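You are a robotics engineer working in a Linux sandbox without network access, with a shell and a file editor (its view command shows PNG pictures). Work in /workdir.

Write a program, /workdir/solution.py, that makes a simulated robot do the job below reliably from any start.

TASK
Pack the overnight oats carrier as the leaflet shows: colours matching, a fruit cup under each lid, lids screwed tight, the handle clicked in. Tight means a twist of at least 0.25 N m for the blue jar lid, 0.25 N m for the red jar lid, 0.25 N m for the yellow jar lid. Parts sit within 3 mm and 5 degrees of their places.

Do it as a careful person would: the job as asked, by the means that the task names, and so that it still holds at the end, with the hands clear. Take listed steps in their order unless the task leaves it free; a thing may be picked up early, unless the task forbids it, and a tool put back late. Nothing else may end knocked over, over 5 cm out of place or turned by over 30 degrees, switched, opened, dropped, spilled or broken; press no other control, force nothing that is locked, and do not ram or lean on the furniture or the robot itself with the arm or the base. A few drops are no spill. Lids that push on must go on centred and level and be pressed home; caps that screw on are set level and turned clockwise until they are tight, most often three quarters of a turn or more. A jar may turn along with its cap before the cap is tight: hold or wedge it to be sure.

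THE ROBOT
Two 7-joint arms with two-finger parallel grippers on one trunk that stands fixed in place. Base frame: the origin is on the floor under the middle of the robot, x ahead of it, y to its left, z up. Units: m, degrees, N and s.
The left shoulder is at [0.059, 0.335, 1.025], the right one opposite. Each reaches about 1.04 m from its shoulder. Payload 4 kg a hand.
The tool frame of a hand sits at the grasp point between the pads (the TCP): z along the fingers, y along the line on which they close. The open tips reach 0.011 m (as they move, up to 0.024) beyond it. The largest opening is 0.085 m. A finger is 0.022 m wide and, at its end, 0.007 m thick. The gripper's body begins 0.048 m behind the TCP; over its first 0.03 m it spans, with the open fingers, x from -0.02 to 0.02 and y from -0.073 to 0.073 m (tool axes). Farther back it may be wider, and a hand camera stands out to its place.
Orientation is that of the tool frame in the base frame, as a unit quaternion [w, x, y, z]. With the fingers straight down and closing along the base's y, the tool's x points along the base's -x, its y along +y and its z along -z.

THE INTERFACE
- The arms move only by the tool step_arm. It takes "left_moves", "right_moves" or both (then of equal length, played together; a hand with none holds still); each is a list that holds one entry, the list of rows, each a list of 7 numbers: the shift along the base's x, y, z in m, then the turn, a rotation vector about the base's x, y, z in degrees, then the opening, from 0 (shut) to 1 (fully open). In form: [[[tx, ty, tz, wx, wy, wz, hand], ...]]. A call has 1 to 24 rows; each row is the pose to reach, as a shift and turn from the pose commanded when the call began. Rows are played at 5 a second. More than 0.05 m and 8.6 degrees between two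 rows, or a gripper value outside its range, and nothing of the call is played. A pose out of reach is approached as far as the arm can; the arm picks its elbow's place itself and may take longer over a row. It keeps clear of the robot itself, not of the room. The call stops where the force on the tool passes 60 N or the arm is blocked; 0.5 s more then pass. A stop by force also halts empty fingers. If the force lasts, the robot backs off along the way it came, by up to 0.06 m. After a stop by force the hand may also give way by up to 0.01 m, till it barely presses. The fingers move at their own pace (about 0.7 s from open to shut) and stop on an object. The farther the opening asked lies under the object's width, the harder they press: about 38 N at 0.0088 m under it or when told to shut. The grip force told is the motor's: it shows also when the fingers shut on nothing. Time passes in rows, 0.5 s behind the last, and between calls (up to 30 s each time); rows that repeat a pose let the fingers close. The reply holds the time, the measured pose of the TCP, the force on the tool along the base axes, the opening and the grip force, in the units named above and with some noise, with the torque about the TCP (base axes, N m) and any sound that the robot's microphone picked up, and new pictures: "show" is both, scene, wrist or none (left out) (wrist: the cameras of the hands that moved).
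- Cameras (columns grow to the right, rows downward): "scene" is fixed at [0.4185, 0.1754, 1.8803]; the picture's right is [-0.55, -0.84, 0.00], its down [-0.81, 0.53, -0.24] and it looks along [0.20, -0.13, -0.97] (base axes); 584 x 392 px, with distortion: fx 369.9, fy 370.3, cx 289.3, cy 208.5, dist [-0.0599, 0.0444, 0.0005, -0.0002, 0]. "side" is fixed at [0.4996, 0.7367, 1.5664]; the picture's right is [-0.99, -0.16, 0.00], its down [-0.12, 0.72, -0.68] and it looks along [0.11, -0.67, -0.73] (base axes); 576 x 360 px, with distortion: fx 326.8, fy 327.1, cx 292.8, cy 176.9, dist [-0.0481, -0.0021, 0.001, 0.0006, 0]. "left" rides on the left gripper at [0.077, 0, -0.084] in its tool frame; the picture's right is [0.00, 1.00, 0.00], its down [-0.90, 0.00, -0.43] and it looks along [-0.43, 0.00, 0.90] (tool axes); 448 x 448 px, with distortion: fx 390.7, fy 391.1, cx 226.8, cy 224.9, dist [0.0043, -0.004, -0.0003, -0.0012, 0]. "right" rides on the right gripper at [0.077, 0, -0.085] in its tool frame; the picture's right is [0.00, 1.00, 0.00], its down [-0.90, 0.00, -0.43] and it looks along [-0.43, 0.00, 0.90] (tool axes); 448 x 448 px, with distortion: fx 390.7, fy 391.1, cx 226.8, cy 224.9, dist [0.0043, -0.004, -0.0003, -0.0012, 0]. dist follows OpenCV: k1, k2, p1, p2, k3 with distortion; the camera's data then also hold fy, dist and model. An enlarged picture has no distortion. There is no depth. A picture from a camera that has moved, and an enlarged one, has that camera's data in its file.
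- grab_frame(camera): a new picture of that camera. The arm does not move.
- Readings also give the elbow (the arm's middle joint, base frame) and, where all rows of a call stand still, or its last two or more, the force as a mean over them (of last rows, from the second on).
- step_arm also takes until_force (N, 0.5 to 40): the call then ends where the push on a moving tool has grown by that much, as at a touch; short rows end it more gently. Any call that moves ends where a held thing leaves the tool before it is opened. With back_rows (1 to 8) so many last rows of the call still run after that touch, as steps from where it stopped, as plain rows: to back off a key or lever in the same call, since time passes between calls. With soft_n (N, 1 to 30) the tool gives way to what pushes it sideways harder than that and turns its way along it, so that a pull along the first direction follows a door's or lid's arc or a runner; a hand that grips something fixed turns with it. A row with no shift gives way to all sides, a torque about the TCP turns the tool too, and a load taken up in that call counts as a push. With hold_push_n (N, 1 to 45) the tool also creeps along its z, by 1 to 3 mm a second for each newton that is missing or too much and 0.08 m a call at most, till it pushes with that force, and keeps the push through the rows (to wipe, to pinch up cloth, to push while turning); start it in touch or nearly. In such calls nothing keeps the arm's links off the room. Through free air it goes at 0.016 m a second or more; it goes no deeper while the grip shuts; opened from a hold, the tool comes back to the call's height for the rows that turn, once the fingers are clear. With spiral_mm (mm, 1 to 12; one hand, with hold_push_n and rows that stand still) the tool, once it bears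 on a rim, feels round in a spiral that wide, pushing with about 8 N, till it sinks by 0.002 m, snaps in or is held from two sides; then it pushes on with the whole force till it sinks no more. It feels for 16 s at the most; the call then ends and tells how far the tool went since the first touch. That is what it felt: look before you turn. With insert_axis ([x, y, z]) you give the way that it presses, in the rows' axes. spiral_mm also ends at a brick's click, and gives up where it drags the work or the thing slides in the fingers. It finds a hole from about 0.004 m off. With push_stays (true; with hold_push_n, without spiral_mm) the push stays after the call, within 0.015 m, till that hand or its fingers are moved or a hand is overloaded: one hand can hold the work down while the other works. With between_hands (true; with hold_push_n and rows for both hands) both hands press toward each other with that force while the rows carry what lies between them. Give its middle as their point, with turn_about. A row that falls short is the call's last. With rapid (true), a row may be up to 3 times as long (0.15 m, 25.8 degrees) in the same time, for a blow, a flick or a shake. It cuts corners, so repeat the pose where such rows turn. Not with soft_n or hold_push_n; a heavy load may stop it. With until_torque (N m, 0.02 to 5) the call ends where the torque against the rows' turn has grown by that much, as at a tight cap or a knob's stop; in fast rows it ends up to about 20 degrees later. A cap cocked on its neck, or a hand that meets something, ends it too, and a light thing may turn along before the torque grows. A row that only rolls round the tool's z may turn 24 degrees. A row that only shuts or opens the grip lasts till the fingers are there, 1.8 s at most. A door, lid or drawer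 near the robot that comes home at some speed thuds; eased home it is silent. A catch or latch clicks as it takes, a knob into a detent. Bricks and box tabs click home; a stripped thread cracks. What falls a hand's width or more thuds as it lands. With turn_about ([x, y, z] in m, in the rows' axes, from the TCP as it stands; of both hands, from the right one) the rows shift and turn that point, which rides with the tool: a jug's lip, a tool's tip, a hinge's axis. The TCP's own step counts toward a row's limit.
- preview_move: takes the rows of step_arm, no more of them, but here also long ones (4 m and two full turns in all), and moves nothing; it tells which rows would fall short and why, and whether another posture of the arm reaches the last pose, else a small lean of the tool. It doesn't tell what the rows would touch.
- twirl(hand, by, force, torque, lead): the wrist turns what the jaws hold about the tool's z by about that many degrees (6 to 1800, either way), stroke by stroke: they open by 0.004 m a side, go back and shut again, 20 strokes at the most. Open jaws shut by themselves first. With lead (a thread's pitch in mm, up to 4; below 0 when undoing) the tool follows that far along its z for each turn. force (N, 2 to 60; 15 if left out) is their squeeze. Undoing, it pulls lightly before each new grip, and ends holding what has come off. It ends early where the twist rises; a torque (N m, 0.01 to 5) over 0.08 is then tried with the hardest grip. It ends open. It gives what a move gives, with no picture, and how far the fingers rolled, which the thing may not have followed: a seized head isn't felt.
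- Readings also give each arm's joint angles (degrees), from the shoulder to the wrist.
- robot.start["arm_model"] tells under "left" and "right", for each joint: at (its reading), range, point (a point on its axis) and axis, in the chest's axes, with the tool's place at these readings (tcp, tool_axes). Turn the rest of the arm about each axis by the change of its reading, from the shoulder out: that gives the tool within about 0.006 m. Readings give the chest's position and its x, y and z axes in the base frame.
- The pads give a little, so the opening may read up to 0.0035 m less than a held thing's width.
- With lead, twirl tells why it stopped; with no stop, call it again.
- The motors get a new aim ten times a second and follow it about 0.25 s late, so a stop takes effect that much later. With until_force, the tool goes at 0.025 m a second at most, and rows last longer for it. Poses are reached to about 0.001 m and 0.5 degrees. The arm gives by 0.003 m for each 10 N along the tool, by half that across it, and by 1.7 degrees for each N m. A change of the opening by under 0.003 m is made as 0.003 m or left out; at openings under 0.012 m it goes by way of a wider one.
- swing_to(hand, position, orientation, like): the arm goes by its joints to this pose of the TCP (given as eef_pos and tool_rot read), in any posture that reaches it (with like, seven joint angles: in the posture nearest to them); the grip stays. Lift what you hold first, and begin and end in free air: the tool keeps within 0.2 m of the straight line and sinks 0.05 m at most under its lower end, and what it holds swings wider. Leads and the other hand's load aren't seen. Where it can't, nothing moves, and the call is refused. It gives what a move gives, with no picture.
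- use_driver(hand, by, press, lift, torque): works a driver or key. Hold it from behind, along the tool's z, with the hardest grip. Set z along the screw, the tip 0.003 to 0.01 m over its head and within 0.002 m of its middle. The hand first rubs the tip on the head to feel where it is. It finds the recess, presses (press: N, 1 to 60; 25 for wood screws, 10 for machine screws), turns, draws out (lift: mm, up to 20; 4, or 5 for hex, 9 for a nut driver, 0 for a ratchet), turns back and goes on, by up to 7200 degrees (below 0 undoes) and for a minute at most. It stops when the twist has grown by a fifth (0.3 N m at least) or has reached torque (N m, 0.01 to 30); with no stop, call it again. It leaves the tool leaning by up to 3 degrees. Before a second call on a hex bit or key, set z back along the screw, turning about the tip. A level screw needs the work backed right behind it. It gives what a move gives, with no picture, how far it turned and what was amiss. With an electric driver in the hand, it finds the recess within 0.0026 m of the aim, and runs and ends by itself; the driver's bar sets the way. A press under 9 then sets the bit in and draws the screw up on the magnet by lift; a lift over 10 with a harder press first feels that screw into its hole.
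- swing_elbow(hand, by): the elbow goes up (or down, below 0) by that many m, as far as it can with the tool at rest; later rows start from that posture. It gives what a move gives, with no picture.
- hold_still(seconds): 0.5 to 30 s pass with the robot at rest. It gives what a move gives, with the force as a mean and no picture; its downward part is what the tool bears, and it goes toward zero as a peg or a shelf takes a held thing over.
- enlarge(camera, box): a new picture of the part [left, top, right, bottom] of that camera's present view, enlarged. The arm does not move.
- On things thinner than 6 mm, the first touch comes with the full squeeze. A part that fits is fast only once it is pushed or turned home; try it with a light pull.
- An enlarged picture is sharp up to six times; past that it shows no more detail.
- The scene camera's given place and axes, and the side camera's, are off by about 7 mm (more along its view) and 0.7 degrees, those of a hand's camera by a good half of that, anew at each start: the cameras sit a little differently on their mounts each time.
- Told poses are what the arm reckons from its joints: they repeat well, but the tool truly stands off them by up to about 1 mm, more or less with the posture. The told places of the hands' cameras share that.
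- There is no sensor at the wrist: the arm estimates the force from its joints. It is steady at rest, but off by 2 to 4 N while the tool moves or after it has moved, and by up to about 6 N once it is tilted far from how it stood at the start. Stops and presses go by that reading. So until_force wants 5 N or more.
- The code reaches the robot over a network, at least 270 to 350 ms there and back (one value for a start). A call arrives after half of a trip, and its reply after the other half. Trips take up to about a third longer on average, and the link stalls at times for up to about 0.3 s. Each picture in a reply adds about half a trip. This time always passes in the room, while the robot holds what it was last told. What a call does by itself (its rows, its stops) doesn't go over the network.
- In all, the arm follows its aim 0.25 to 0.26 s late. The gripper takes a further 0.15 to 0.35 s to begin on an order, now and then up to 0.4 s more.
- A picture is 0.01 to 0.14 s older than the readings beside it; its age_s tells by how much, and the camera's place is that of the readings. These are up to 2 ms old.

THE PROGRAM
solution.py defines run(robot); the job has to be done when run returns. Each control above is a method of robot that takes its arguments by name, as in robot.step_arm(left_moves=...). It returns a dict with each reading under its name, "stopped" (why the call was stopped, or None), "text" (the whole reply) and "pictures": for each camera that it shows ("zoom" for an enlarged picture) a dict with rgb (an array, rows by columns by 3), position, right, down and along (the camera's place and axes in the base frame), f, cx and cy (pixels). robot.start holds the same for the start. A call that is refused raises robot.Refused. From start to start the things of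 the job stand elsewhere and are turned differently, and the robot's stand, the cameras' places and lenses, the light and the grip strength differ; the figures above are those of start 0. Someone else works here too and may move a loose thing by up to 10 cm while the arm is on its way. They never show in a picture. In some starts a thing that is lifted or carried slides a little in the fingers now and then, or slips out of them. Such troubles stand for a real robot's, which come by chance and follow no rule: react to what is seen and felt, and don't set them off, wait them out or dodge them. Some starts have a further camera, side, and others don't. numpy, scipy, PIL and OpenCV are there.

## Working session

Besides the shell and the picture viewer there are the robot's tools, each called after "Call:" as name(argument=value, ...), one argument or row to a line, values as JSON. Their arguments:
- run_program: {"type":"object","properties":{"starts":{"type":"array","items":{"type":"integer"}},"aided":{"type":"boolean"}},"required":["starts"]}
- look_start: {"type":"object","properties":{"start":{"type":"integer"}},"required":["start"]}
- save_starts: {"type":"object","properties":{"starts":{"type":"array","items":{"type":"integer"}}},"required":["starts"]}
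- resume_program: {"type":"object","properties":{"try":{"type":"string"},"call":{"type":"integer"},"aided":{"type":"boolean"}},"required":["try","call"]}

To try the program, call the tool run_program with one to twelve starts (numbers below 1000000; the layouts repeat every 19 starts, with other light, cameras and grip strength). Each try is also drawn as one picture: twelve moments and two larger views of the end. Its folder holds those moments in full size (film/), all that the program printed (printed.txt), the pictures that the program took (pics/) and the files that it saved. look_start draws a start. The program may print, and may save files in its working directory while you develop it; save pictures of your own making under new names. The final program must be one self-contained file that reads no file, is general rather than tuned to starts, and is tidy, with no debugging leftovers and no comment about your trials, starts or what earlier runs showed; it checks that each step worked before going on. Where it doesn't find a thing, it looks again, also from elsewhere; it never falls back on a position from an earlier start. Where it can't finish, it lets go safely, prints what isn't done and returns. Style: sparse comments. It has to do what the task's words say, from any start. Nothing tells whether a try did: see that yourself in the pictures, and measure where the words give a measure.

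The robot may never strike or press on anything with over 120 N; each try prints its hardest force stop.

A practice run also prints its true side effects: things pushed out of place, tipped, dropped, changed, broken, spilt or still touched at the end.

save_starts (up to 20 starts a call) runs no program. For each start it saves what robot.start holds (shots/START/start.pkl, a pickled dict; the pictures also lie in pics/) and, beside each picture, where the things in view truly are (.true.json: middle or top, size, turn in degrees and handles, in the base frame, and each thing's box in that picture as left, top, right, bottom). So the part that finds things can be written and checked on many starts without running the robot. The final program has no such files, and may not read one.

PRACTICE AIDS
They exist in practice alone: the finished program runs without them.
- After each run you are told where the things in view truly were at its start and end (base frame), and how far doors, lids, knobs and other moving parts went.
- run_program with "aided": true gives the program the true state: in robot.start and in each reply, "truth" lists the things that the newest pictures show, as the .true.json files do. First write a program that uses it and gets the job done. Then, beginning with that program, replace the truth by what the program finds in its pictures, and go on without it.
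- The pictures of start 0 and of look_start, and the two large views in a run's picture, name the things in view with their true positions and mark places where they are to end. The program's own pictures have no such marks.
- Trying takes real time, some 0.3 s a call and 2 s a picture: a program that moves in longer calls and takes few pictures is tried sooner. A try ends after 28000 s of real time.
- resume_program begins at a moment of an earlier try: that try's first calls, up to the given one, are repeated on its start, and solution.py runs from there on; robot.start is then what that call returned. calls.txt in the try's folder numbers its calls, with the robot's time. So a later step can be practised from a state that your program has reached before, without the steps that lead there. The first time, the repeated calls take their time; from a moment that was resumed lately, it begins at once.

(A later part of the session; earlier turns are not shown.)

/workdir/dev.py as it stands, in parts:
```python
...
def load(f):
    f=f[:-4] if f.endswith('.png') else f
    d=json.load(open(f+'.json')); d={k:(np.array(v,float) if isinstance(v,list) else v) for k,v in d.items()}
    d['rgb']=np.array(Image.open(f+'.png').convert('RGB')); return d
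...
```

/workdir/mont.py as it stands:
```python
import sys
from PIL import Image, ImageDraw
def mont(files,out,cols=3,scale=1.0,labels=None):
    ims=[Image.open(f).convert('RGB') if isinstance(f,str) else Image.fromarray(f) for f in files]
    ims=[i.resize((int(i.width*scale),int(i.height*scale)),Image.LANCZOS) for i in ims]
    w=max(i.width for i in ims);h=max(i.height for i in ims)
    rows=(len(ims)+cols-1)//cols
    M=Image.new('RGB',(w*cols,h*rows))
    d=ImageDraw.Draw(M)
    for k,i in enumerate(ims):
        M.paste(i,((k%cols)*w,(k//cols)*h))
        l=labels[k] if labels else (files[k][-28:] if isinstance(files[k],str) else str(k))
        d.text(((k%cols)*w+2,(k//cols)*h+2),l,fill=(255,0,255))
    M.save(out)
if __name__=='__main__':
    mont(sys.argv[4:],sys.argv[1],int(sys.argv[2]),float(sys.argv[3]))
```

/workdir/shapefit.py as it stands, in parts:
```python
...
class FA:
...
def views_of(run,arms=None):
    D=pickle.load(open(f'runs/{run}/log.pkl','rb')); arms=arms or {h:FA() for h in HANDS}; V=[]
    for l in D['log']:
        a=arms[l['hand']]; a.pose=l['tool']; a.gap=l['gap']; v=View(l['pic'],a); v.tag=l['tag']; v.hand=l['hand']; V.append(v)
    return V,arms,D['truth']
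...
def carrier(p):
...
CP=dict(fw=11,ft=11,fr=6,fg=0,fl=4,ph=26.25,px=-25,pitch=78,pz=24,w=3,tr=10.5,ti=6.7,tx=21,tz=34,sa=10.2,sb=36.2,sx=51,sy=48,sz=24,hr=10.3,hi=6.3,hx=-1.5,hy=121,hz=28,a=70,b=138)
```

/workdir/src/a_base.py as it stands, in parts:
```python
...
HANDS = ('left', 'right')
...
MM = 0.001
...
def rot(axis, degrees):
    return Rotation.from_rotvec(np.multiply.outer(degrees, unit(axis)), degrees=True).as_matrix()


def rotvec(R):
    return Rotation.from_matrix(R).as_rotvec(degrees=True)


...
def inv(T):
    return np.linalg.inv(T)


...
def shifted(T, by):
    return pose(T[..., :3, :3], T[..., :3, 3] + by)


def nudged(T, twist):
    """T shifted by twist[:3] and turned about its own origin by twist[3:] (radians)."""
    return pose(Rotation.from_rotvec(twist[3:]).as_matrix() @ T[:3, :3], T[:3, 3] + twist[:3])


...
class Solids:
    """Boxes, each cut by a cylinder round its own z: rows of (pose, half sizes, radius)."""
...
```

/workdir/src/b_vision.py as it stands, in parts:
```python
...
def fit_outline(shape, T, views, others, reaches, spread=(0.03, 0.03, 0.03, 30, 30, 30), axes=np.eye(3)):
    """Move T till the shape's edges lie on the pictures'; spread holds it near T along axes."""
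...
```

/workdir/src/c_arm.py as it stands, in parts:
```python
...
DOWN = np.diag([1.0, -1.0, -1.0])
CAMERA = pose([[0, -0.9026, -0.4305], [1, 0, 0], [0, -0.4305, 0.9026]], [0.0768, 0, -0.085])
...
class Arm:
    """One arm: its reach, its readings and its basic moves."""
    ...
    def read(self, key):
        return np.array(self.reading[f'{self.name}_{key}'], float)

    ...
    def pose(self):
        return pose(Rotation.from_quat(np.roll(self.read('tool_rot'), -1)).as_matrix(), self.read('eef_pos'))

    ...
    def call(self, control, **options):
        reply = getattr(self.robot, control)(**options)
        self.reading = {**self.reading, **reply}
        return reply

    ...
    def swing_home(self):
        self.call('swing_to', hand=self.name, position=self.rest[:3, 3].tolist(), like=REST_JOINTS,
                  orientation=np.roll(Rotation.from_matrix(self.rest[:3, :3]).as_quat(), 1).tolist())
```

View /workdir/v/a.png

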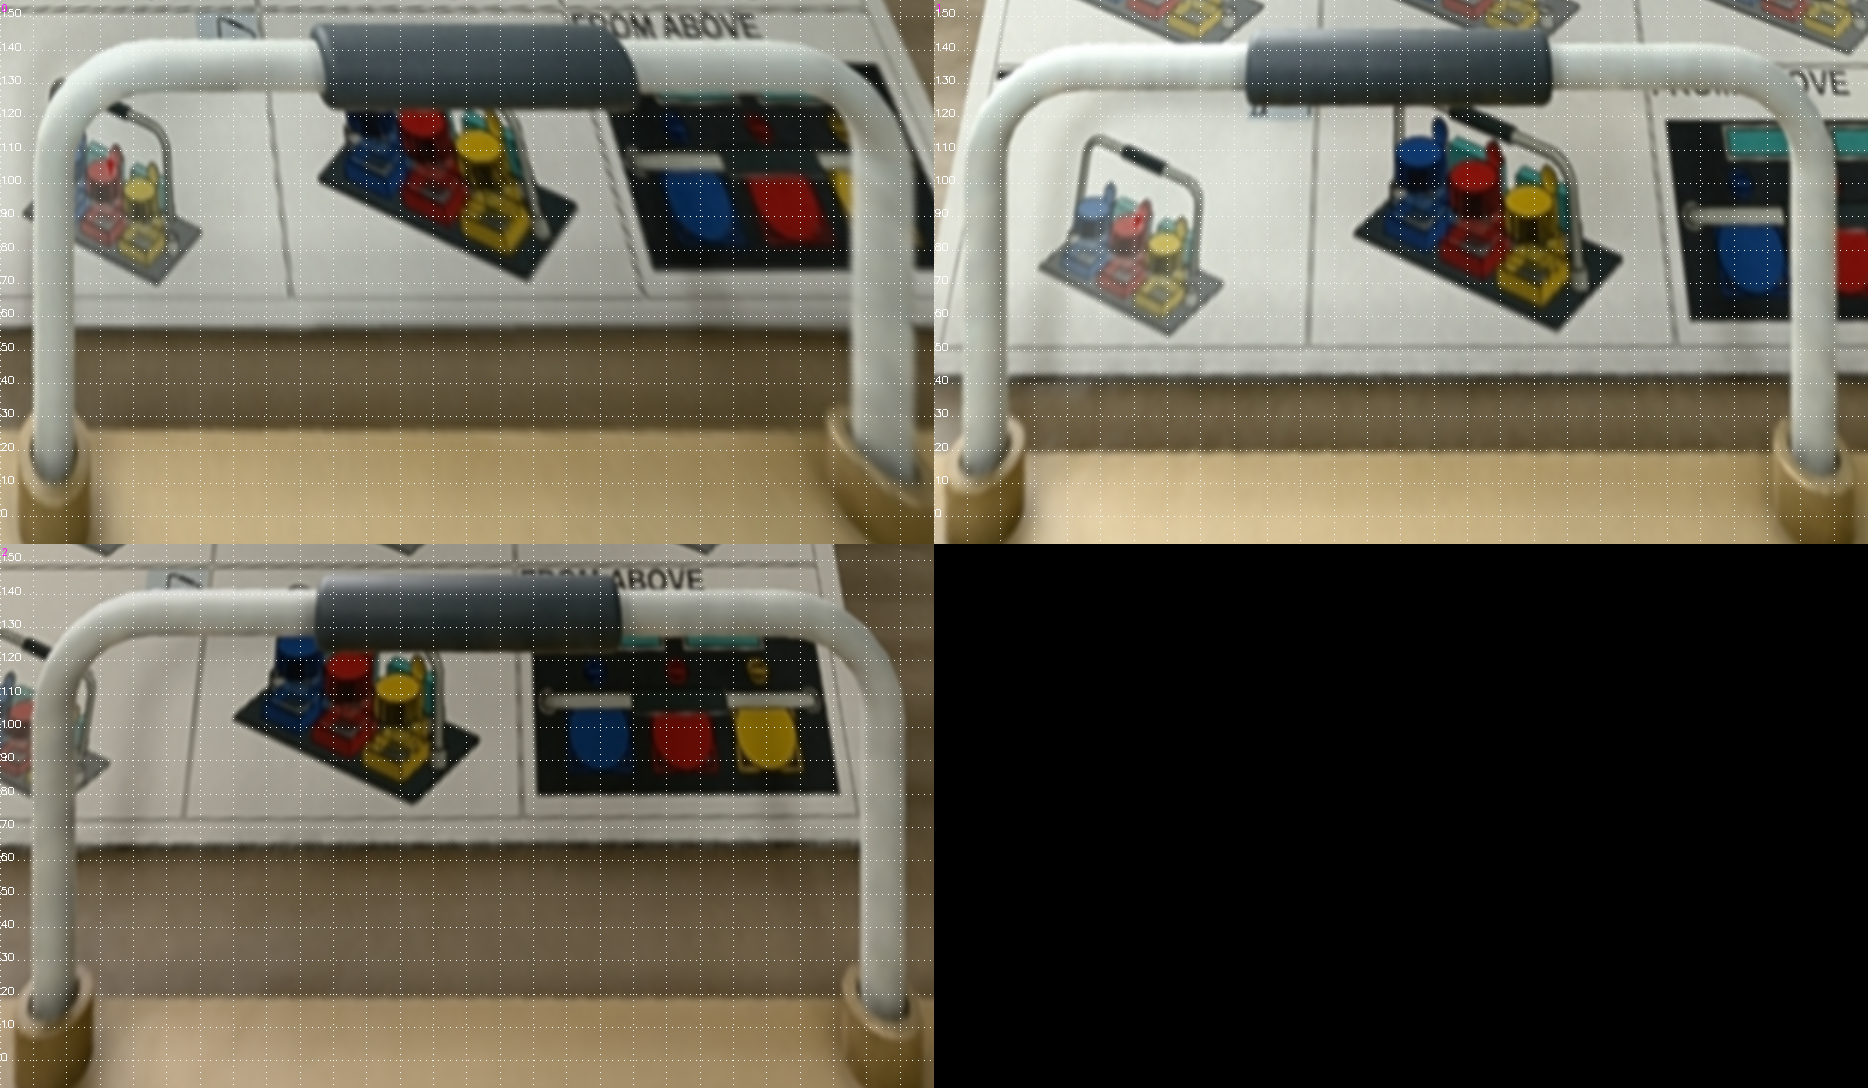

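```bash
cd /workdir
python3 - <<'E'
from shapefit import *
np.set_printoptions(suppress=True,linewidth=200,precision=6)
S=pickle.load(open('shots/0/start.pkl','rb'))
for k,v in S.items():
    if k not in('pictures','text','arm_model'): print(k,v)
print({k:v for k,v in S['pictures']['left'].items() if k!='rgb'})
V,arms,tr=views_of('007_start0')
for v in V[:8]:
    M=inv(v.tool)@v.told; print((M[:3,3]/MM).round(2),rotvec(M[:3,:3]@CAMERA[:3,:3].T).round(3))
E
head -c 1500 runs/008_start0/calls.txt; sed -n 1,12p runs/008_start0/out.txt
```

```text
stopped None
time 0.0
left_eef_pos [0.4816, 0.2533, 1.0028]
left_tool_rot [0.0, -0.001, 1.0, 0.0]
left_ft_force [0.0, 0.0, 0.0]
left_ft_torque [0.0, 0.0, 0.0]
left_finger_gap 0.0853
left_finger_force 0.1
left_joint angles [-11.1, 21.5, -29.9, 91.3, 11.2, 70.3, 159.0]
left_elbow [0.207, 0.3651, 1.4169]
right_eef_pos [0.4421, -0.1273, 1.0994]
right_tool_rot [0.001, 0.0, 1.0, -0.001]
right_ft_force [0.0, 0.0, 0.0]
right_ft_torque [0.0, 0.0, 0.0]
right_finger_gap 0.0853
right_finger_force 0.1
right_joint angles [6.7, 19.1, -31.2, 76.4, 9.9, 87.1, 143.1]
right_elbow [0.1941, -0.3209, 1.4231]
chest position [-0.0, 0.0, 1.0248]
chest axes [[1.0, 0.0, 0.0], [0.0, 1.0, 0.0], [0.0, 0.0, 1.0]]
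{'position': array([0.4047, 0.2536, 1.0882]), 'right': array([0.0007, 1.    , 0.0009]), 'down': array([ 0.9027, -0.001 ,  0.4303]), 'along': array([ 0.4303,  0.0004, -0.9027]), 'f': 390.7, 'cx': 226.8, 'cy': 224.9, 'fy': 391.1, 'dist': array([ 0.0043, -0.004 , -0.0003, -0.0012,  0.    ]), 'model': 'radial', 'age_s': 0.032}
[ 77.06  -0.39 -84.91] [-0.144  0.068  0.068]
[ 77.53  -0.21 -84.44] [-0.352 -0.095 -0.111]
[ 77.24   0.46 -85.46] [ 0.075 -0.007  0.05 ]
[ 77.03  -0.86 -85.02] [-0.082  0.048  0.008]
[ 76.65   0.54 -84.61] [ 0.217 -0.117  0.032]
[ 76.95  -0.19 -86.07] [0.025 0.166 0.2  ]
[ 76.97  -0.7  -85.18] [ 0.146 -0.041  0.073]
[ 77.08  -0.26 -85.55] [-0.015  0.106  0.056]
1 7.9 s swing_to
2 15.1 s swing_to
3 18.4 s step_arm
4 18.8 s enlarge
5 22.0 s step_arm
6 22.4 s enlarge
7 26.9 s step_arm
8 27.3 s enlarge
9 31.9 s step_arm
10 32.4 s enlarge
11 37.0 s step_arm
12 37.4 s enlarge
13 39.9 s step_arm
14 40.3 s enlarge
15 45.5 s step_arm
16 46.6 s step_arm
17 47.0 s enlarge
18 52.4 s step_arm
19 54.9 s step_arm
20 55.4 s enlarge
21 60.6 s step_arm
22 62.9 s step_arm
23 63.3 s enlarge
24 68.6 s step_arm
25 69.9 s step_arm
26 70.2 s enlarge
27 75.7 s step_arm
28 77.5 s step_arm
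29 77.8 s enlarge
30 80.6 s step_arm
31 81.0 s enlarge
32 86.3 s step_arm
33 87.9 s step_arm
34 88.3 s enlarge
35 93.7 s step_arm
36 95.0 s step_arm
37 95.5 s enlarge
38 100.8 s step_arm
39 102.5 s step_arm
40 102.9 s enlarge
41 108.1 s step_arm
42 110.2 s step_arm
43 110.5 s enlarge
44 115.8 s step_arm
45 117.9 s step_arm
46 118.2 s enlarge
47 122.3 s step_arm
48 125.6 s step_arm
49 125.9 s enlarge
50 131.0 s step_arm
51 131.4 s enlarge
52 136.1 s step_arm
53 136.5 s enlarge
54 141.7 s step_arm
55 146.5 s step_arm
56 146.9 s enlarge
57 152.2 s step_arm
58 154.8 s step_arm
59 155.1 s enlarge
60 159.8 s step_arm
61 160.2 s enlarge
62 165.4 s step_arm
63 165.7 s enlarge
64 170.9 s step_arm
65 171.3 s enlarge
66 176.6 s step_arm
67 178.0 s step_arm
68 178.5 s enlarge
69 183.8 s step_arm
70 185.8 s step_arm
71 186.3 s enlarge
72 191.6 s step_arm
73 193.3 s step_arm
74 193.8 s enlarge
75 199.1 s step_arm
76 200.4 s step_arm
77 200.8 s enlarge
78 204.1 s step_arm
79 204.5 s enlarleft None [0.0007 0.4746] [  0.63 -32.73  54.64 -90.21] [-23.1  51.2 -25.4  62.2  -7.7  51.3  75.8] 15.1 18.4
left None [0.0009 0.4595] [ 0.66 50.16 67.61 26.42] [42.3 64.4 41.7 54.3  9.9 58.  -8.5] 18.3 22.0
left None [0.0014 0.4725] [  0.64 -51.91  63.11 -27.2 ] [-25.   58.1  -3.1  58.9 -49.6  62.2  26.9] 22.7 26.9
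left None [0.0013 0.5193] [  0.63  26.56  48.98 -23.27] [29.7 51.1 14.4 63.  11.7 46.2 31.5] 27.0 31.9
left None [0.0007 0.4581] [ 0.6   9.39 39.06 80.15] [ 27.5  47.9  32.5  72.2 -28.9  41.5 -54.4] 31.3 37.0
left None [0.0004 0.2846] [  0.54  37.33  45.68 106.05] [ 32.9  46.5  51.4  88.4 -16.2  40.6 -64.4] 33.9 39.9
left None [0.0009 0.1142] [  0.59  25.93  57.34 -53.08] [ 9.9 45.1  7.  73.6 20.2 56.  56.8] 39.3 46.6
left None [3.000e-04 3.221e-01] [  0.49 -20.44  30.56  96.01] [  5.4  38.   41.3  98.3 -55.9  44.6 -68. ] 45.7 54.9
left None [0.0011 0.2939] [  0.62  20.65  60.49 -27.61] [26.8 47.4  9.7 65.3 11.9 59.4 33.2] 51.8 62.9
left None [0.001  0.2959] [  0.59   8.02  52.11 105.17] [ 31.3  44.8  40.   76.1 -26.7  55.7 -81.1] 57.2 69.9
left None [2.000e-04 2.435e-01] [   0.41  -42.83   36.71 -118.54] [-22.   29.4 -40.4 113.7  -9.3  28.3  88.1] 63.0 77.5
left None [0.0009 0.196 ] [  0.61  14.76  78.97 -43.95] [40.5 47.6 -1.9 67.  16.3 79.4 43. ] 65.7 80.6
```

```bash
cd /workdir && cat src/a_base.py src/b_vision.py src/c_arm.py > solution.py && cat >> solution.py <<'E'
import sys
def run(robot):
    sys.stdout=open('out.txt','w',buffering=1); np.set_printoptions(suppress=True,linewidth=200)
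    a=Arm(robot,'left'); a.swing_home(); Arm(robot,'right').swing_home()
    y0=[t for t in robot.start['truth'] if t['name']=='carry handle'][0]['centre'][1]
    aim=[a.rest]
    def go(T,n,still=0,**k):
        A=aim[0]; P=[nudged(A,np.r_[T[:3,3]-A[:3,3],np.radians(rotvec(T[:3,:3]@A[:3,:3].T))]*min(i/n,1)) for i in range(1,n+1+still)]
        r=a.call('step_arm',left_moves=[[[*map(float,Q[:3,3]-A[:3,3]),*map(float,rotvec(Q[:3,:3]@A[:3,:3].T)),a.opening] for Q in P]],**k); aim[0]=T; err('go',r); return r
    def err(s,r): print(s,r['time'],((a.pose[:3,3]-aim[0][:3,3])/MM).round(2),rotvec(a.pose[:3,:3]@aim[0][:3,:3].T).round(2),a.read('ft_force'),r['stopped'],a.gap)
    def hold(n=3):
        for _ in range(n): err('  hold',a.call('hold_still',seconds=.5))
    def pic():
        p=a.call('enlarge',camera='left',box=[0,0,448,448])['pictures']['zoom']
        M=inv(a.pose)@pose(np.column_stack([p[k] for k in ('right','down','along')]),p['position']); print('  mount',(M[:3,3]/MM).round(2),rotvec(M[:3,:3]@CAMERA[:3,:3].T).round(3))
    hold(1)
    T=pose(rot(Z,30)@DOWN,(.62,y0+.08,.9)); go(T,14); hold(4); pic()
    for d in((0,0,-.02),(.001,0,0),(0,.0005,0),(-.0003,0,0),(0,0,-.03),(0,0,.05)):
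        T=shifted(T,d); print(d); go(T,4); hold(2)
    T=pose(rot(Z,-30)@rot(Y,-40)@DOWN,(.64,y0,.88)); go(T,14,3); hold(3); pic()
    for d in((0,0,-.02),(.001,0,0),(0,.0005,0),(0,0,.02)):
        T=shifted(T,d); print(d); go(T,4,2); hold(1)
    pic()
    a.opening=0; T=pose(DOWN,(.637,y0+.078,.86)); go(T,14,3); pic()
    T=pose(DOWN,(.637,y0+.078,.754+.014+.024)); go(T,10,2,until_force=10)
    T=shifted(T,(0,.023,0)); r=go(T,20,2,until_force=12); print(r['text'])
    hold(1); aim[0]=a.pose; go(shifted(a.pose,(0,-.01,0)),3); go(shifted(a.pose,(0,0,.1)),6)
E
echo ok
```

```text
ok
```

Call:
run_program(
  starts=[0],
  aided=true,
)

```text
start 0: the program ran to its end; ended at 98 s after 48 calls; force stops 0; side effects: none; picture: runs/009_start0/film.png
truly, at the start (base frame, m): blue oats jar middle [0.807, 0.309, 0.789], turned 173.0 degrees; blueberry cup middle [0.811, 0.194, 0.767], turned -117.0 degrees; blue picnic spoon middle [0.715, -0.3, 0.806], turned -90.0 degrees; red oats jar middle [0.69, 0.454, 0.765], turned -105.0 degrees; raspberry cup middle [0.71, 0.23, 0.767], turned -90.0 degrees; red picnic spoon middle [0.715, -0.355, 0.806], turned -90.0 degrees; yellow oats jar middle [0.506, 0.115, 0.765], turned -170.0 degrees; banana cup middle [0.71, 0.31, 0.767], turned -90.0 degrees; yellow picnic spoon middle [0.715, -0.245, 0.806], turned -90.0 degrees; ice pack middle [0.773, -0.372, 0.783], turned -93.0 degrees; ice pack middle [0.619, 0.32, 0.783], turned 10.0 degrees; blue jar lid middle [0.763, -0.477, 0.768], turned -92.0 degrees; red jar lid middle [0.568, -0.317, 0.764], turned 73.0 degrees; yellow jar lid middle [0.671, -0.436, 0.768], turned 120.0 degrees; carry handle middle [0.8, -0.05, 0.826], turned -90.0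 degrees; jar carrier middle [0.661, -0.05, 0.771], turned -90.0 degrees
truly, at the end (base frame, m): blue oats jar middle [0.807, 0.309, 0.789], turned 173.0 degrees; blueberry cup middle [0.811, 0.194, 0.767], turned -117.0 degrees; blue picnic spoon middle [0.715, -0.3, 0.806], turned -90.0 degrees; red oats jar middle [0.69, 0.454, 0.765], turned -105.0 degrees; raspberry cup middle [0.71, 0.23, 0.767], turned -90.0 degrees; red picnic spoon middle [0.715, -0.355, 0.806], turned -90.0 degrees; yellow oats jar middle [0.506, 0.115, 0.765], turned -170.0 degrees; banana cup middle [0.71, 0.31, 0.767], turned -90.0 degrees; yellow picnic spoon middle [0.715, -0.245, 0.806], turned -90.0 degrees; ice pack middle [0.773, -0.372, 0.783], turned -93.0 degrees; ice pack middle [0.619, 0.32, 0.783], turned 10.0 degrees; blue jar lid middle [0.763, -0.477, 0.768], turned -92.0 degrees; red jar lid middle [0.568, -0.317, 0.764], turned 73.0 degrees; yellow jar lid middle [0.671, -0.436, 0.768], turned 120.0 degrees; carry handle middle [0.8, -0.05, 0.826], turned -90.0 degrees; jar carrier middle [0.66, -0.042, 0.771], turned -91.0 degrees
```

```bash
cd /workdir && cat runs/009_start0/out.txt
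```

```text
  hold 16.5 [ 0.3  0.4 -0.2] [ 0.11  0.11 -0.11] [-1.4 -0.9 -2.1] None 0.0853
go 20.9 [0.6 1.  0. ] [ 0.22  0.06 -0.09] [-2.1  0.9 -0.4] None 0.0853
  hold 22.3 [ 0.5  0.9 -0.2] [ 0.22  0.06 -0.09] [-2.2  0.9 -0.4] None 0.0853
  hold 23.7 [ 0.5  0.9 -0.2] [ 0.22  0.06 -0.09] [-2.2  0.9 -0.4] None 0.0853
  hold 25.1 [ 0.5  0.9 -0.2] [ 0.22  0.06 -0.09] [-2.1  1.  -0.4] None 0.0853
  hold 26.5 [ 0.5  0.9 -0.2] [ 0.22  0.06 -0.09] [-2.1  1.  -0.4] None 0.0853
  mount [ 77.19  -0.4  -85.32] [-0.037 -0.043  0.132]
(0, 0, -0.02)
go 29.5 [ 0.  -0.1  0.1] [ 0.22  0.06 -0.09] [-0.9 -0.8  0.4] None 0.0853
  hold 30.9 [0.1 0.  0.1] [ 0.22  0.06 -0.09] [-0.9 -0.7  0.4] None 0.0853
  hold 32.3 [0.1 0.  0.1] [ 0.22  0.06 -0.09] [-1.  -0.8  0.3] None 0.0853
(0.001, 0, 0)
go 34.0 [-0.1 -0.5  0.3] [ 0.22  0.06 -0.09] [-1.9 -0.5  0. ] None 0.0853
  hold 35.4 [-0.2 -0.4  0.3] [ 0.22  0.06 -0.09] [-1.9 -0.5  0.1] None 0.0853
  hold 36.8 [-0.2 -0.4  0.3] [ 0.22  0.06 -0.09] [-1.9 -0.4  0.1] None 0.0853
(0, 0.0005, 0)
go 38.5 [ 0.5 -0.3  0.3] [ 0.22  0.06 -0.09] [-1.9 -0.8 -0.1] None 0.0853
  hold 39.9 [ 0.5 -0.3  0.4] [ 0.22  0.06 -0.09] [-1.9 -0.8 -0.1] None 0.0853
  hold 41.2 [ 0.5 -0.3  0.4] [ 0.22  0.06 -0.09] [-1.9 -0.8 -0.1] None 0.0853
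(-0.0003, 0, 0)
go 42.9 [0.  0.2 0.2] [ 0.22  0.06 -0.09] [-1.6 -1.1 -0.1] None 0.0853
  hold 44.3 [0.  0.2 0.2] [ 0.22  0.06 -0.09] [-1.6 -1.1 -0.1] None 0.0853
  hold 45.6 [0.  0.2 0.2] [ 0.22  0.06 -0.09] [-1.7 -1.2 -0.2] None 0.0853
(0, 0, -0.03)
go 47.4 [ 0.2  0.  -0.4] [ 0.22  0.06 -0.09] [-0.9  0.4  2. ] None 0.0853
  hold 48.8 [ 0.1 -0.1  0.1] [ 0.22  0.06 -0.09] [-0.9  0.4  1.9] None 0.0853
  hold 50.1 [ 0.1 -0.1  0. ] [ 0.22  0.06 -0.09] [-0.9  0.4  1.9] None 0.0853
(0, 0, 0.05)
go 51.9 [0.4 0.  0.9] [ 0.22  0.06 -0.09] [-2.  -1.4 -0.6] None 0.0853
  hold 53.3 [0.5 0.  0.7] [ 0.22  0.06 -0.09] [-2.  -1.4 -0.5] None 0.0853
  hold 54.7 [0.5 0.  0.8] [ 0.22  0.06 -0.09] [-2.  -1.3 -0.5] None 0.0853
go 59.0 [-0.1  0.1  0.4] [-0.11  0.08 -0.13] [-2.2  0.8 -2.1] None 0.0853
  hold 60.4 [-0.1  0.1  0.4] [-0.11  0.08 -0.13] [-2.2  0.8 -2.1] None 0.0853
  hold 61.7 [-0.1  0.1  0.4] [-0.11  0.08 -0.13] [-2.2  0.8 -2.1] None 0.0853
  hold 63.1 [-0.1  0.1  0.4] [-0.11  0.08 -0.13] [-2.2  0.8 -2.1] None 0.0853
  mount [ 77.2   -0.31 -85.21] [-0.09  -0.     0.067]
(0, 0, -0.02)
go 65.8 [0.2 0.  0.3] [-0.08  0.19 -0.14] [-2.1  1.5  0. ] None 0.0853
  hold 67.3 [0.3 0.  0.5] [-0.12  0.05 -0.16] [-2.2  1.4  0. ] None 0.0853
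(0.001, 0, 0)
go 69.5 [-0.1 -0.2  0.5] [-0.08  0.19 -0.14] [-1.9  1.2 -1.4] None 0.0853
  hold 70.8 [-0.1 -0.3  0.6] [-0.11  0.08 -0.13] [-1.9  1.2 -1.4] None 0.0853
(0, 0.0005, 0)
go 72.9 [ 0.8 -0.1  0.6] [-0.11  0.08 -0.13] [-2.2  0.8 -1.1] None 0.0853
  hold 74.3 [ 0.8 -0.2  0.6] [-0.11  0.08 -0.13] [-2.2  0.8 -1.2] None 0.0853
(0, 0, 0.02)
go 76.3 [ 0.5 -0.2  1. ] [-0.11  0.08 -0.13] [-3.   2.  -1.9] None 0.0853
  hold 77.8 [ 0.4 -0.2  0.7] [-0.11  0.08 -0.13] [-3.   1.9 -2. ] None 0.0853
  mount [ 77.23  -0.45 -85.19] [-0.1    0.01   0.058]
go 82.8 [ 0.3 -0.3 -0.2] [-0.11  0.   -0.23] [-1.5 -0.3  0.7] None 0.0
  mount [ 76.8   -0.64 -85.6 ] [0.058 0.005 0.099]
go 87.2 [0.1 0.1 0.5] [-0.11  0.   -0.23] [-1.9  1.2  0.2] None 0.0
go 92.5 [-0.3 -0.1  0.9] [ 0.    0.   -0.23] [-2.2 -0.9 -0.8] None 0.0
time: 92.5
left_eef_pos: [0.6367, 0.0509, 0.7929]
left_tool_rot: [0.0, 1.0, -0.002, 0.0]
left_ft_force: [-2.2, -0.9, -0.8]
left_mean force: [-2.17, -1.26, -0.56]
left_ft_torque: [0.02, -0.23, 0.06]
left_finger_gap: 0.0
left_finger_force: 30.1
left_joint angles: [20.4, 59.6, -12.9, 57.5, 12.3, 64.1, -32.2]
left_elbow: [0.4019, 0.2089, 1.239]
right_eef_pos: [0.3899, -0.45, 1.0551]
right_tool_rot: [0.0, 1.0, -0.002, -0.001]
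right_ft_force: [0.8, -0.4, 0.4]
right_mean force: [0.83, -0.46, 0.43]
right_ft_torque: [0.06, 0.0, 0.0]
right_finger_gap: 0.0853
right_finger_force: 0.0
right_joint angles: [-15.3, 6.3, 5.5, 98.2, -0.6, 75.6, 20.7]
right_elbow: [0.104, -0.348, 1.443]
left joints allow a turn about the tool's z of: [230.0, -170.0]
chest position: [-0.0, 0.0, 1.0248]
chest axes: [[1.0, 0.0, 0.0], [0.0, 1.0, 0.0], [0.0, 0.0, 1.0]]
  hold 93.9 [-0.2 -0.3  0.7] [-0.11  0.   -0.23] [-2.  -0.3 -1.5] None 0.0
go 95.4 [-0.3  0.3 -0.8] [0. 0. 0.] [-1.1  1.5 -0.6] None 0.0
go 97.6 [ 0.5 -0.1 -0.1] [0. 0. 0.] [-2.9  0.9 -0.6] None 0.0
```

```bash
cd /workdir
python3 - <<'E'
s=open('solution.py').read()
i=s.index("    hold(1)\n    T=pose(rot(Z,30)")
s=s[:i]+'''    import pickle; log=[]
    def shot(tag):
        p=a.call('enlarge',camera='left',box=[0,0,448,448])['pictures']['zoom']; log.append(dict(tag=tag,hand='left',pic=p,tool=a.pose,gap=a.gap,aim=aim[0]))
    T=pose(DOWN,(.64,y0+.04,.83)); go(shifted(T,.08*Z),16); go(T,5); shot('a')
    for d in((0,0,-.01),(.001,0,0),(0,.0005,0),(0,0,0),(-.0003,0,0),(0,.0003,0),(0,.0003,0),(.0003,0,0),(.0003,0,0),(0,0,-.005),(0,0,-.005),(0,0,.02),(0,0,-.02)):
        T=shifted(T,d); go(T,4); shot(d)
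    T=shifted(T,.03*Z); go(T,3); T=pose(rot(Y,-40)@DOWN,(.62,y0,.84)); go(T,10); shot('b')
    for d in((0,0,-.01),(.001,0,0),(0,.0005,0),(0,0,0),(-.0003,0,0),(0,.0003,0),(0,0,-.005),(0,0,-.005)):
        T=shifted(T,d); go(T,4); shot(d)
    pickle.dump(dict(log=log,truth=None),open('log.pkl','wb'))
'''
open('solution.py','w').write(s)
E
```

```text
(no output)
```

Call:
run_program(
  starts=[10],
  aided=true,
)

```text
start 10: the program ran to its end; ended at 71 s after 50 calls; force stops 0; side effects: none; picture: runs/010_start10/film.png
truly, at the start (base frame, m): blue oats jar middle [0.585, 0.591, 0.765], turned 93.0 degrees; blueberry cup middle [0.626, 0.289, 0.767], turned 146.0 degrees; blue picnic spoon middle [0.715, -0.15, 0.806], turned -90.0 degrees; red oats jar middle [0.702, 0.548, 0.784], turned -45.0 degrees; raspberry cup middle [0.71, 0.38, 0.767], turned -90.0 degrees; red picnic spoon middle [0.715, -0.205, 0.806], turned -90.0 degrees; yellow oats jar middle [0.516, 0.401, 0.765], turned -99.0 degrees; banana cup middle [0.71, 0.46, 0.767], turned -90.0 degrees; yellow picnic spoon middle [0.715, -0.095, 0.806], turned -90.0 degrees; ice pack middle [0.585, -0.101, 0.783], turned 170.0 degrees; ice pack middle [0.65, 0.376, 0.783], turned 81.0 degrees; blue jar lid middle [0.606, -0.343, 0.764], turned 166.0 degrees; red jar lid middle [0.787, -0.244, 0.768], turned 91.0 degrees; yellow jar lid middle [0.772, -0.149, 0.768], turned -13.0 degrees; carry handle middle [0.8, 0.1, 0.826], turned -90.0 degrees; jar carrier middle [0.661, 0.1, 0.771], turned -90.0 degrees
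truly, at the end (base frame, m): blue oats jar middle [0.585, 0.591, 0.765], turned 93.0 degrees; blueberry cup middle [0.626, 0.289, 0.767], turned 146.0 degrees; blue picnic spoon middle [0.715, -0.15, 0.806], turned -90.0 degrees; red oats jar middle [0.702, 0.548, 0.784], turned -45.0 degrees; raspberry cup middle [0.71, 0.38, 0.767], turned -90.0 degrees; red picnic spoon middle [0.715, -0.205, 0.806], turned -90.0 degrees; yellow oats jar middle [0.516, 0.401, 0.765], turned -99.0 degrees; banana cup middle [0.71, 0.46, 0.767], turned -90.0 degrees; yellow picnic spoon middle [0.715, -0.095, 0.806], turned -90.0 degrees; ice pack middle [0.585, -0.101, 0.783], turned 170.0 degrees; ice pack middle [0.65, 0.376, 0.783], turned 81.0 degrees; blue jar lid middle [0.606, -0.343, 0.764], turned 166.0 degrees; red jar lid middle [0.787, -0.244, 0.768], turned 91.0 degrees; yellow jar lid middle [0.772, -0.149, 0.768], turned -13.0 degrees; carry handle middle [0.8, 0.1, 0.826], turned -90.0 degrees; jar carrier middle [0.661, 0.1, 0.771], turned -90.0 degrees
```

```bash
cd /workdir && cat > t9.py <<'E'
from shapefit import *
np.set_printoptions(suppress=True,linewidth=200)
MO,TS=pickle.load(open('mounts2.pkl','rb')); arms={h:FA() for h in HANDS}; arms['left'].mount=MO[10]['left']
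V,_,_=views_of('010_start10',arms); L=pickle.load(open('runs/010_start10/log.pkl','rb'))['log']
sh=carrier(dict(CP,fl=6.5,ph=26.2,px=-24,pz=26,ti=6.6,tx=23,sa=10.1,sb=36.15,sx=53,sz=26,hr=10.5,hi=6.35,hx=0,hy=124))
T=pose(np.eye(3),(.661,.1,.754))
for v,l in zip(V,L):
    f=fit_outline(sh,T,[v],Solids([]),(.004,.002,.001,.001),spread=(.01,.01,.01,.01,.01,1))
    tool=v.told@inv(CAMERA); d=(f.pose[:3,3]-T[:3,3])/MM
    print(str(l['tag']).ljust(18),'read-aim',((l['tool']-l['aim'])[:3,3]/MM).round(2),'cam-aim',((tool-l['aim'])[:3,3]/MM).round(2),rotvec(tool[:3,:3]@l['aim'][:3,:3].T).round(2),'carrier seen',d.round(2),round(f.share,2))
E
python3 t9.py
```

```text
a                  read-aim [ 0.7 -0.2  0. ] cam-aim [0.42 0.09 0.16] [ 0.04  0.12 -0.1 ] carrier seen [-0.68  0.79 -0.13] 0.74
(0, 0, -0.01)      read-aim [-0.2  0.3  0.4] cam-aim [-0.08  0.56  0.46] [ 0.02  0.12 -0.1 ] carrier seen [-0.65  0.89  0.18] 0.74
(0.001, 0, 0)      read-aim [-0.3 -0.6  0.3] cam-aim [-0.13  0.11  0.42] [ 0.05  0.09 -0.1 ] carrier seen [-0.53  1.12 -0.  ] 0.76
(0, 0.0005, 0)     read-aim [0.2 0.  0.3] cam-aim [0.55 0.19 0.44] [ 0.03  0.1  -0.1 ] carrier seen [-0.5   0.88  0.02] 0.74
(0, 0, 0)          read-aim [0.2 0.  0.4] cam-aim [0.57 0.19 0.52] [ 0.03  0.09 -0.1 ] carrier seen [-0.5   0.89  0.02] 0.75
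(-0.0003, 0, 0)    read-aim [0.5 0.  0.4] cam-aim [0.87 0.19 0.52] [ 0.03  0.09 -0.1 ] carrier seen [-0.49  0.89  0.03] 0.75
(0, 0.0003, 0)     read-aim [ 0.  -0.1  0.3] cam-aim [0.17 0.38 0.22] [ 0.03  0.09 -0.1 ] carrier seen [-0.64  1.1  -0.09] 0.77
(0, 0.0003, 0)     read-aim [ 0.2 -0.2  0.1] cam-aim [0.17 0.08 0.22] [ 0.03  0.09 -0.1 ] carrier seen [-0.62  1.1  -0.05] 0.76
(0.0003, 0, 0)     read-aim [-0.1 -0.2  0. ] cam-aim [-0.13 -0.02  0.22] [ 0.03  0.09 -0.1 ] carrier seen [-0.61  1.01 -0.03] 0.76
(0.0003, 0, 0)     read-aim [0.  0.4 0.1] cam-aim [0.16 0.69 0.33] [ 0.03  0.09 -0.11] carrier seen [-0.61  0.89  0.08] 0.72
(0, 0, -0.005)     read-aim [0.3 0.2 0.2] cam-aim [0.47 0.6  0.42] [ 0.04  0.09 -0.1 ] carrier seen [-0.49  0.89 -0.15] 0.73
(0, 0, -0.005)     read-aim [-0.1  0.1  0. ] cam-aim [0.22 0.4  0.16] [ 0.04  0.12 -0.1 ] carrier seen [-0.67  0.86  0.15] 0.71
(0, 0, 0.02)       read-aim [0.  0.3 0. ] cam-aim [0.5  0.48 0.19] [ 0.03  0.07 -0.11] carrier seen [-0.55  0.85 -0.02] 0.74
(0, 0, -0.02)      read-aim [ 0.   0.2 -0.4] cam-aim [ 0.53  0.56 -0.34] [ 0.04  0.12 -0.07] carrier seen [-0.28  0.91 -0.04] 0.71
b                  read-aim [-0.1  0.7  0.4] cam-aim [0.36 0.03 0.62] [-0.14  0.07 -0.09] carrier seen [-0.16  0.97 -0.46] 0.82
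(0, 0, -0.01)      read-aim [ 0.1 -0.3 -0.2] cam-aim [0.47 0.14 0.13] [-0.14  0.12 -0.03] carrier seen [-0.2   0.99 -0.61] 0.82
(0.001, 0, 0)      read-aim [0.4 0.1 0. ] cam-aim [0.78 0.35 0.23] [-0.12  0.11 -0.04] carrier seen [-0.3   1.09 -0.52] 0.8
(0, 0.0005, 0)     read-aim [ 0.4 -0.4  0. ] cam-aim [ 0.89 -0.16  0.23] [-0.13  0.11 -0.04] carrier seen [-0.23  1.13 -0.57] 0.81
(0, 0, 0)          read-aim [ 0.4 -0.4  0. ] cam-aim [ 0.89 -0.16  0.23] [-0.13  0.11 -0.04] carrier seen [-0.23  1.13 -0.57] 0.81
(-0.0003, 0, 0)    read-aim [-0.2  0.  -0.1] cam-aim [0.53 0.34 0.33] [-0.13  0.09 -0.05] carrier seen [-0.08  1.01 -0.5 ] 0.82
(0, 0.0003, 0)     read-aim [-0.3 -0.2 -0.2] cam-aim [0.52 0.05 0.23] [-0.13  0.09 -0.05] carrier seen [-0.09  1.   -0.55] 0.83
(0, 0, -0.005)     read-aim [ 0.2 -0.5 -0.2] cam-aim [ 0.39 -0.33  0.23] [-0.12  0.11 -0.04] carrier seen [-0.46  0.94 -0.68] 0.85
(0, 0, -0.005)     read-aim [-0.6 -0.1 -0.5] cam-aim [0.08 0.17 0.02] [-0.12  0.11 -0.05] carrier seen [-0.22  1.09 -0.38] 0.83
```

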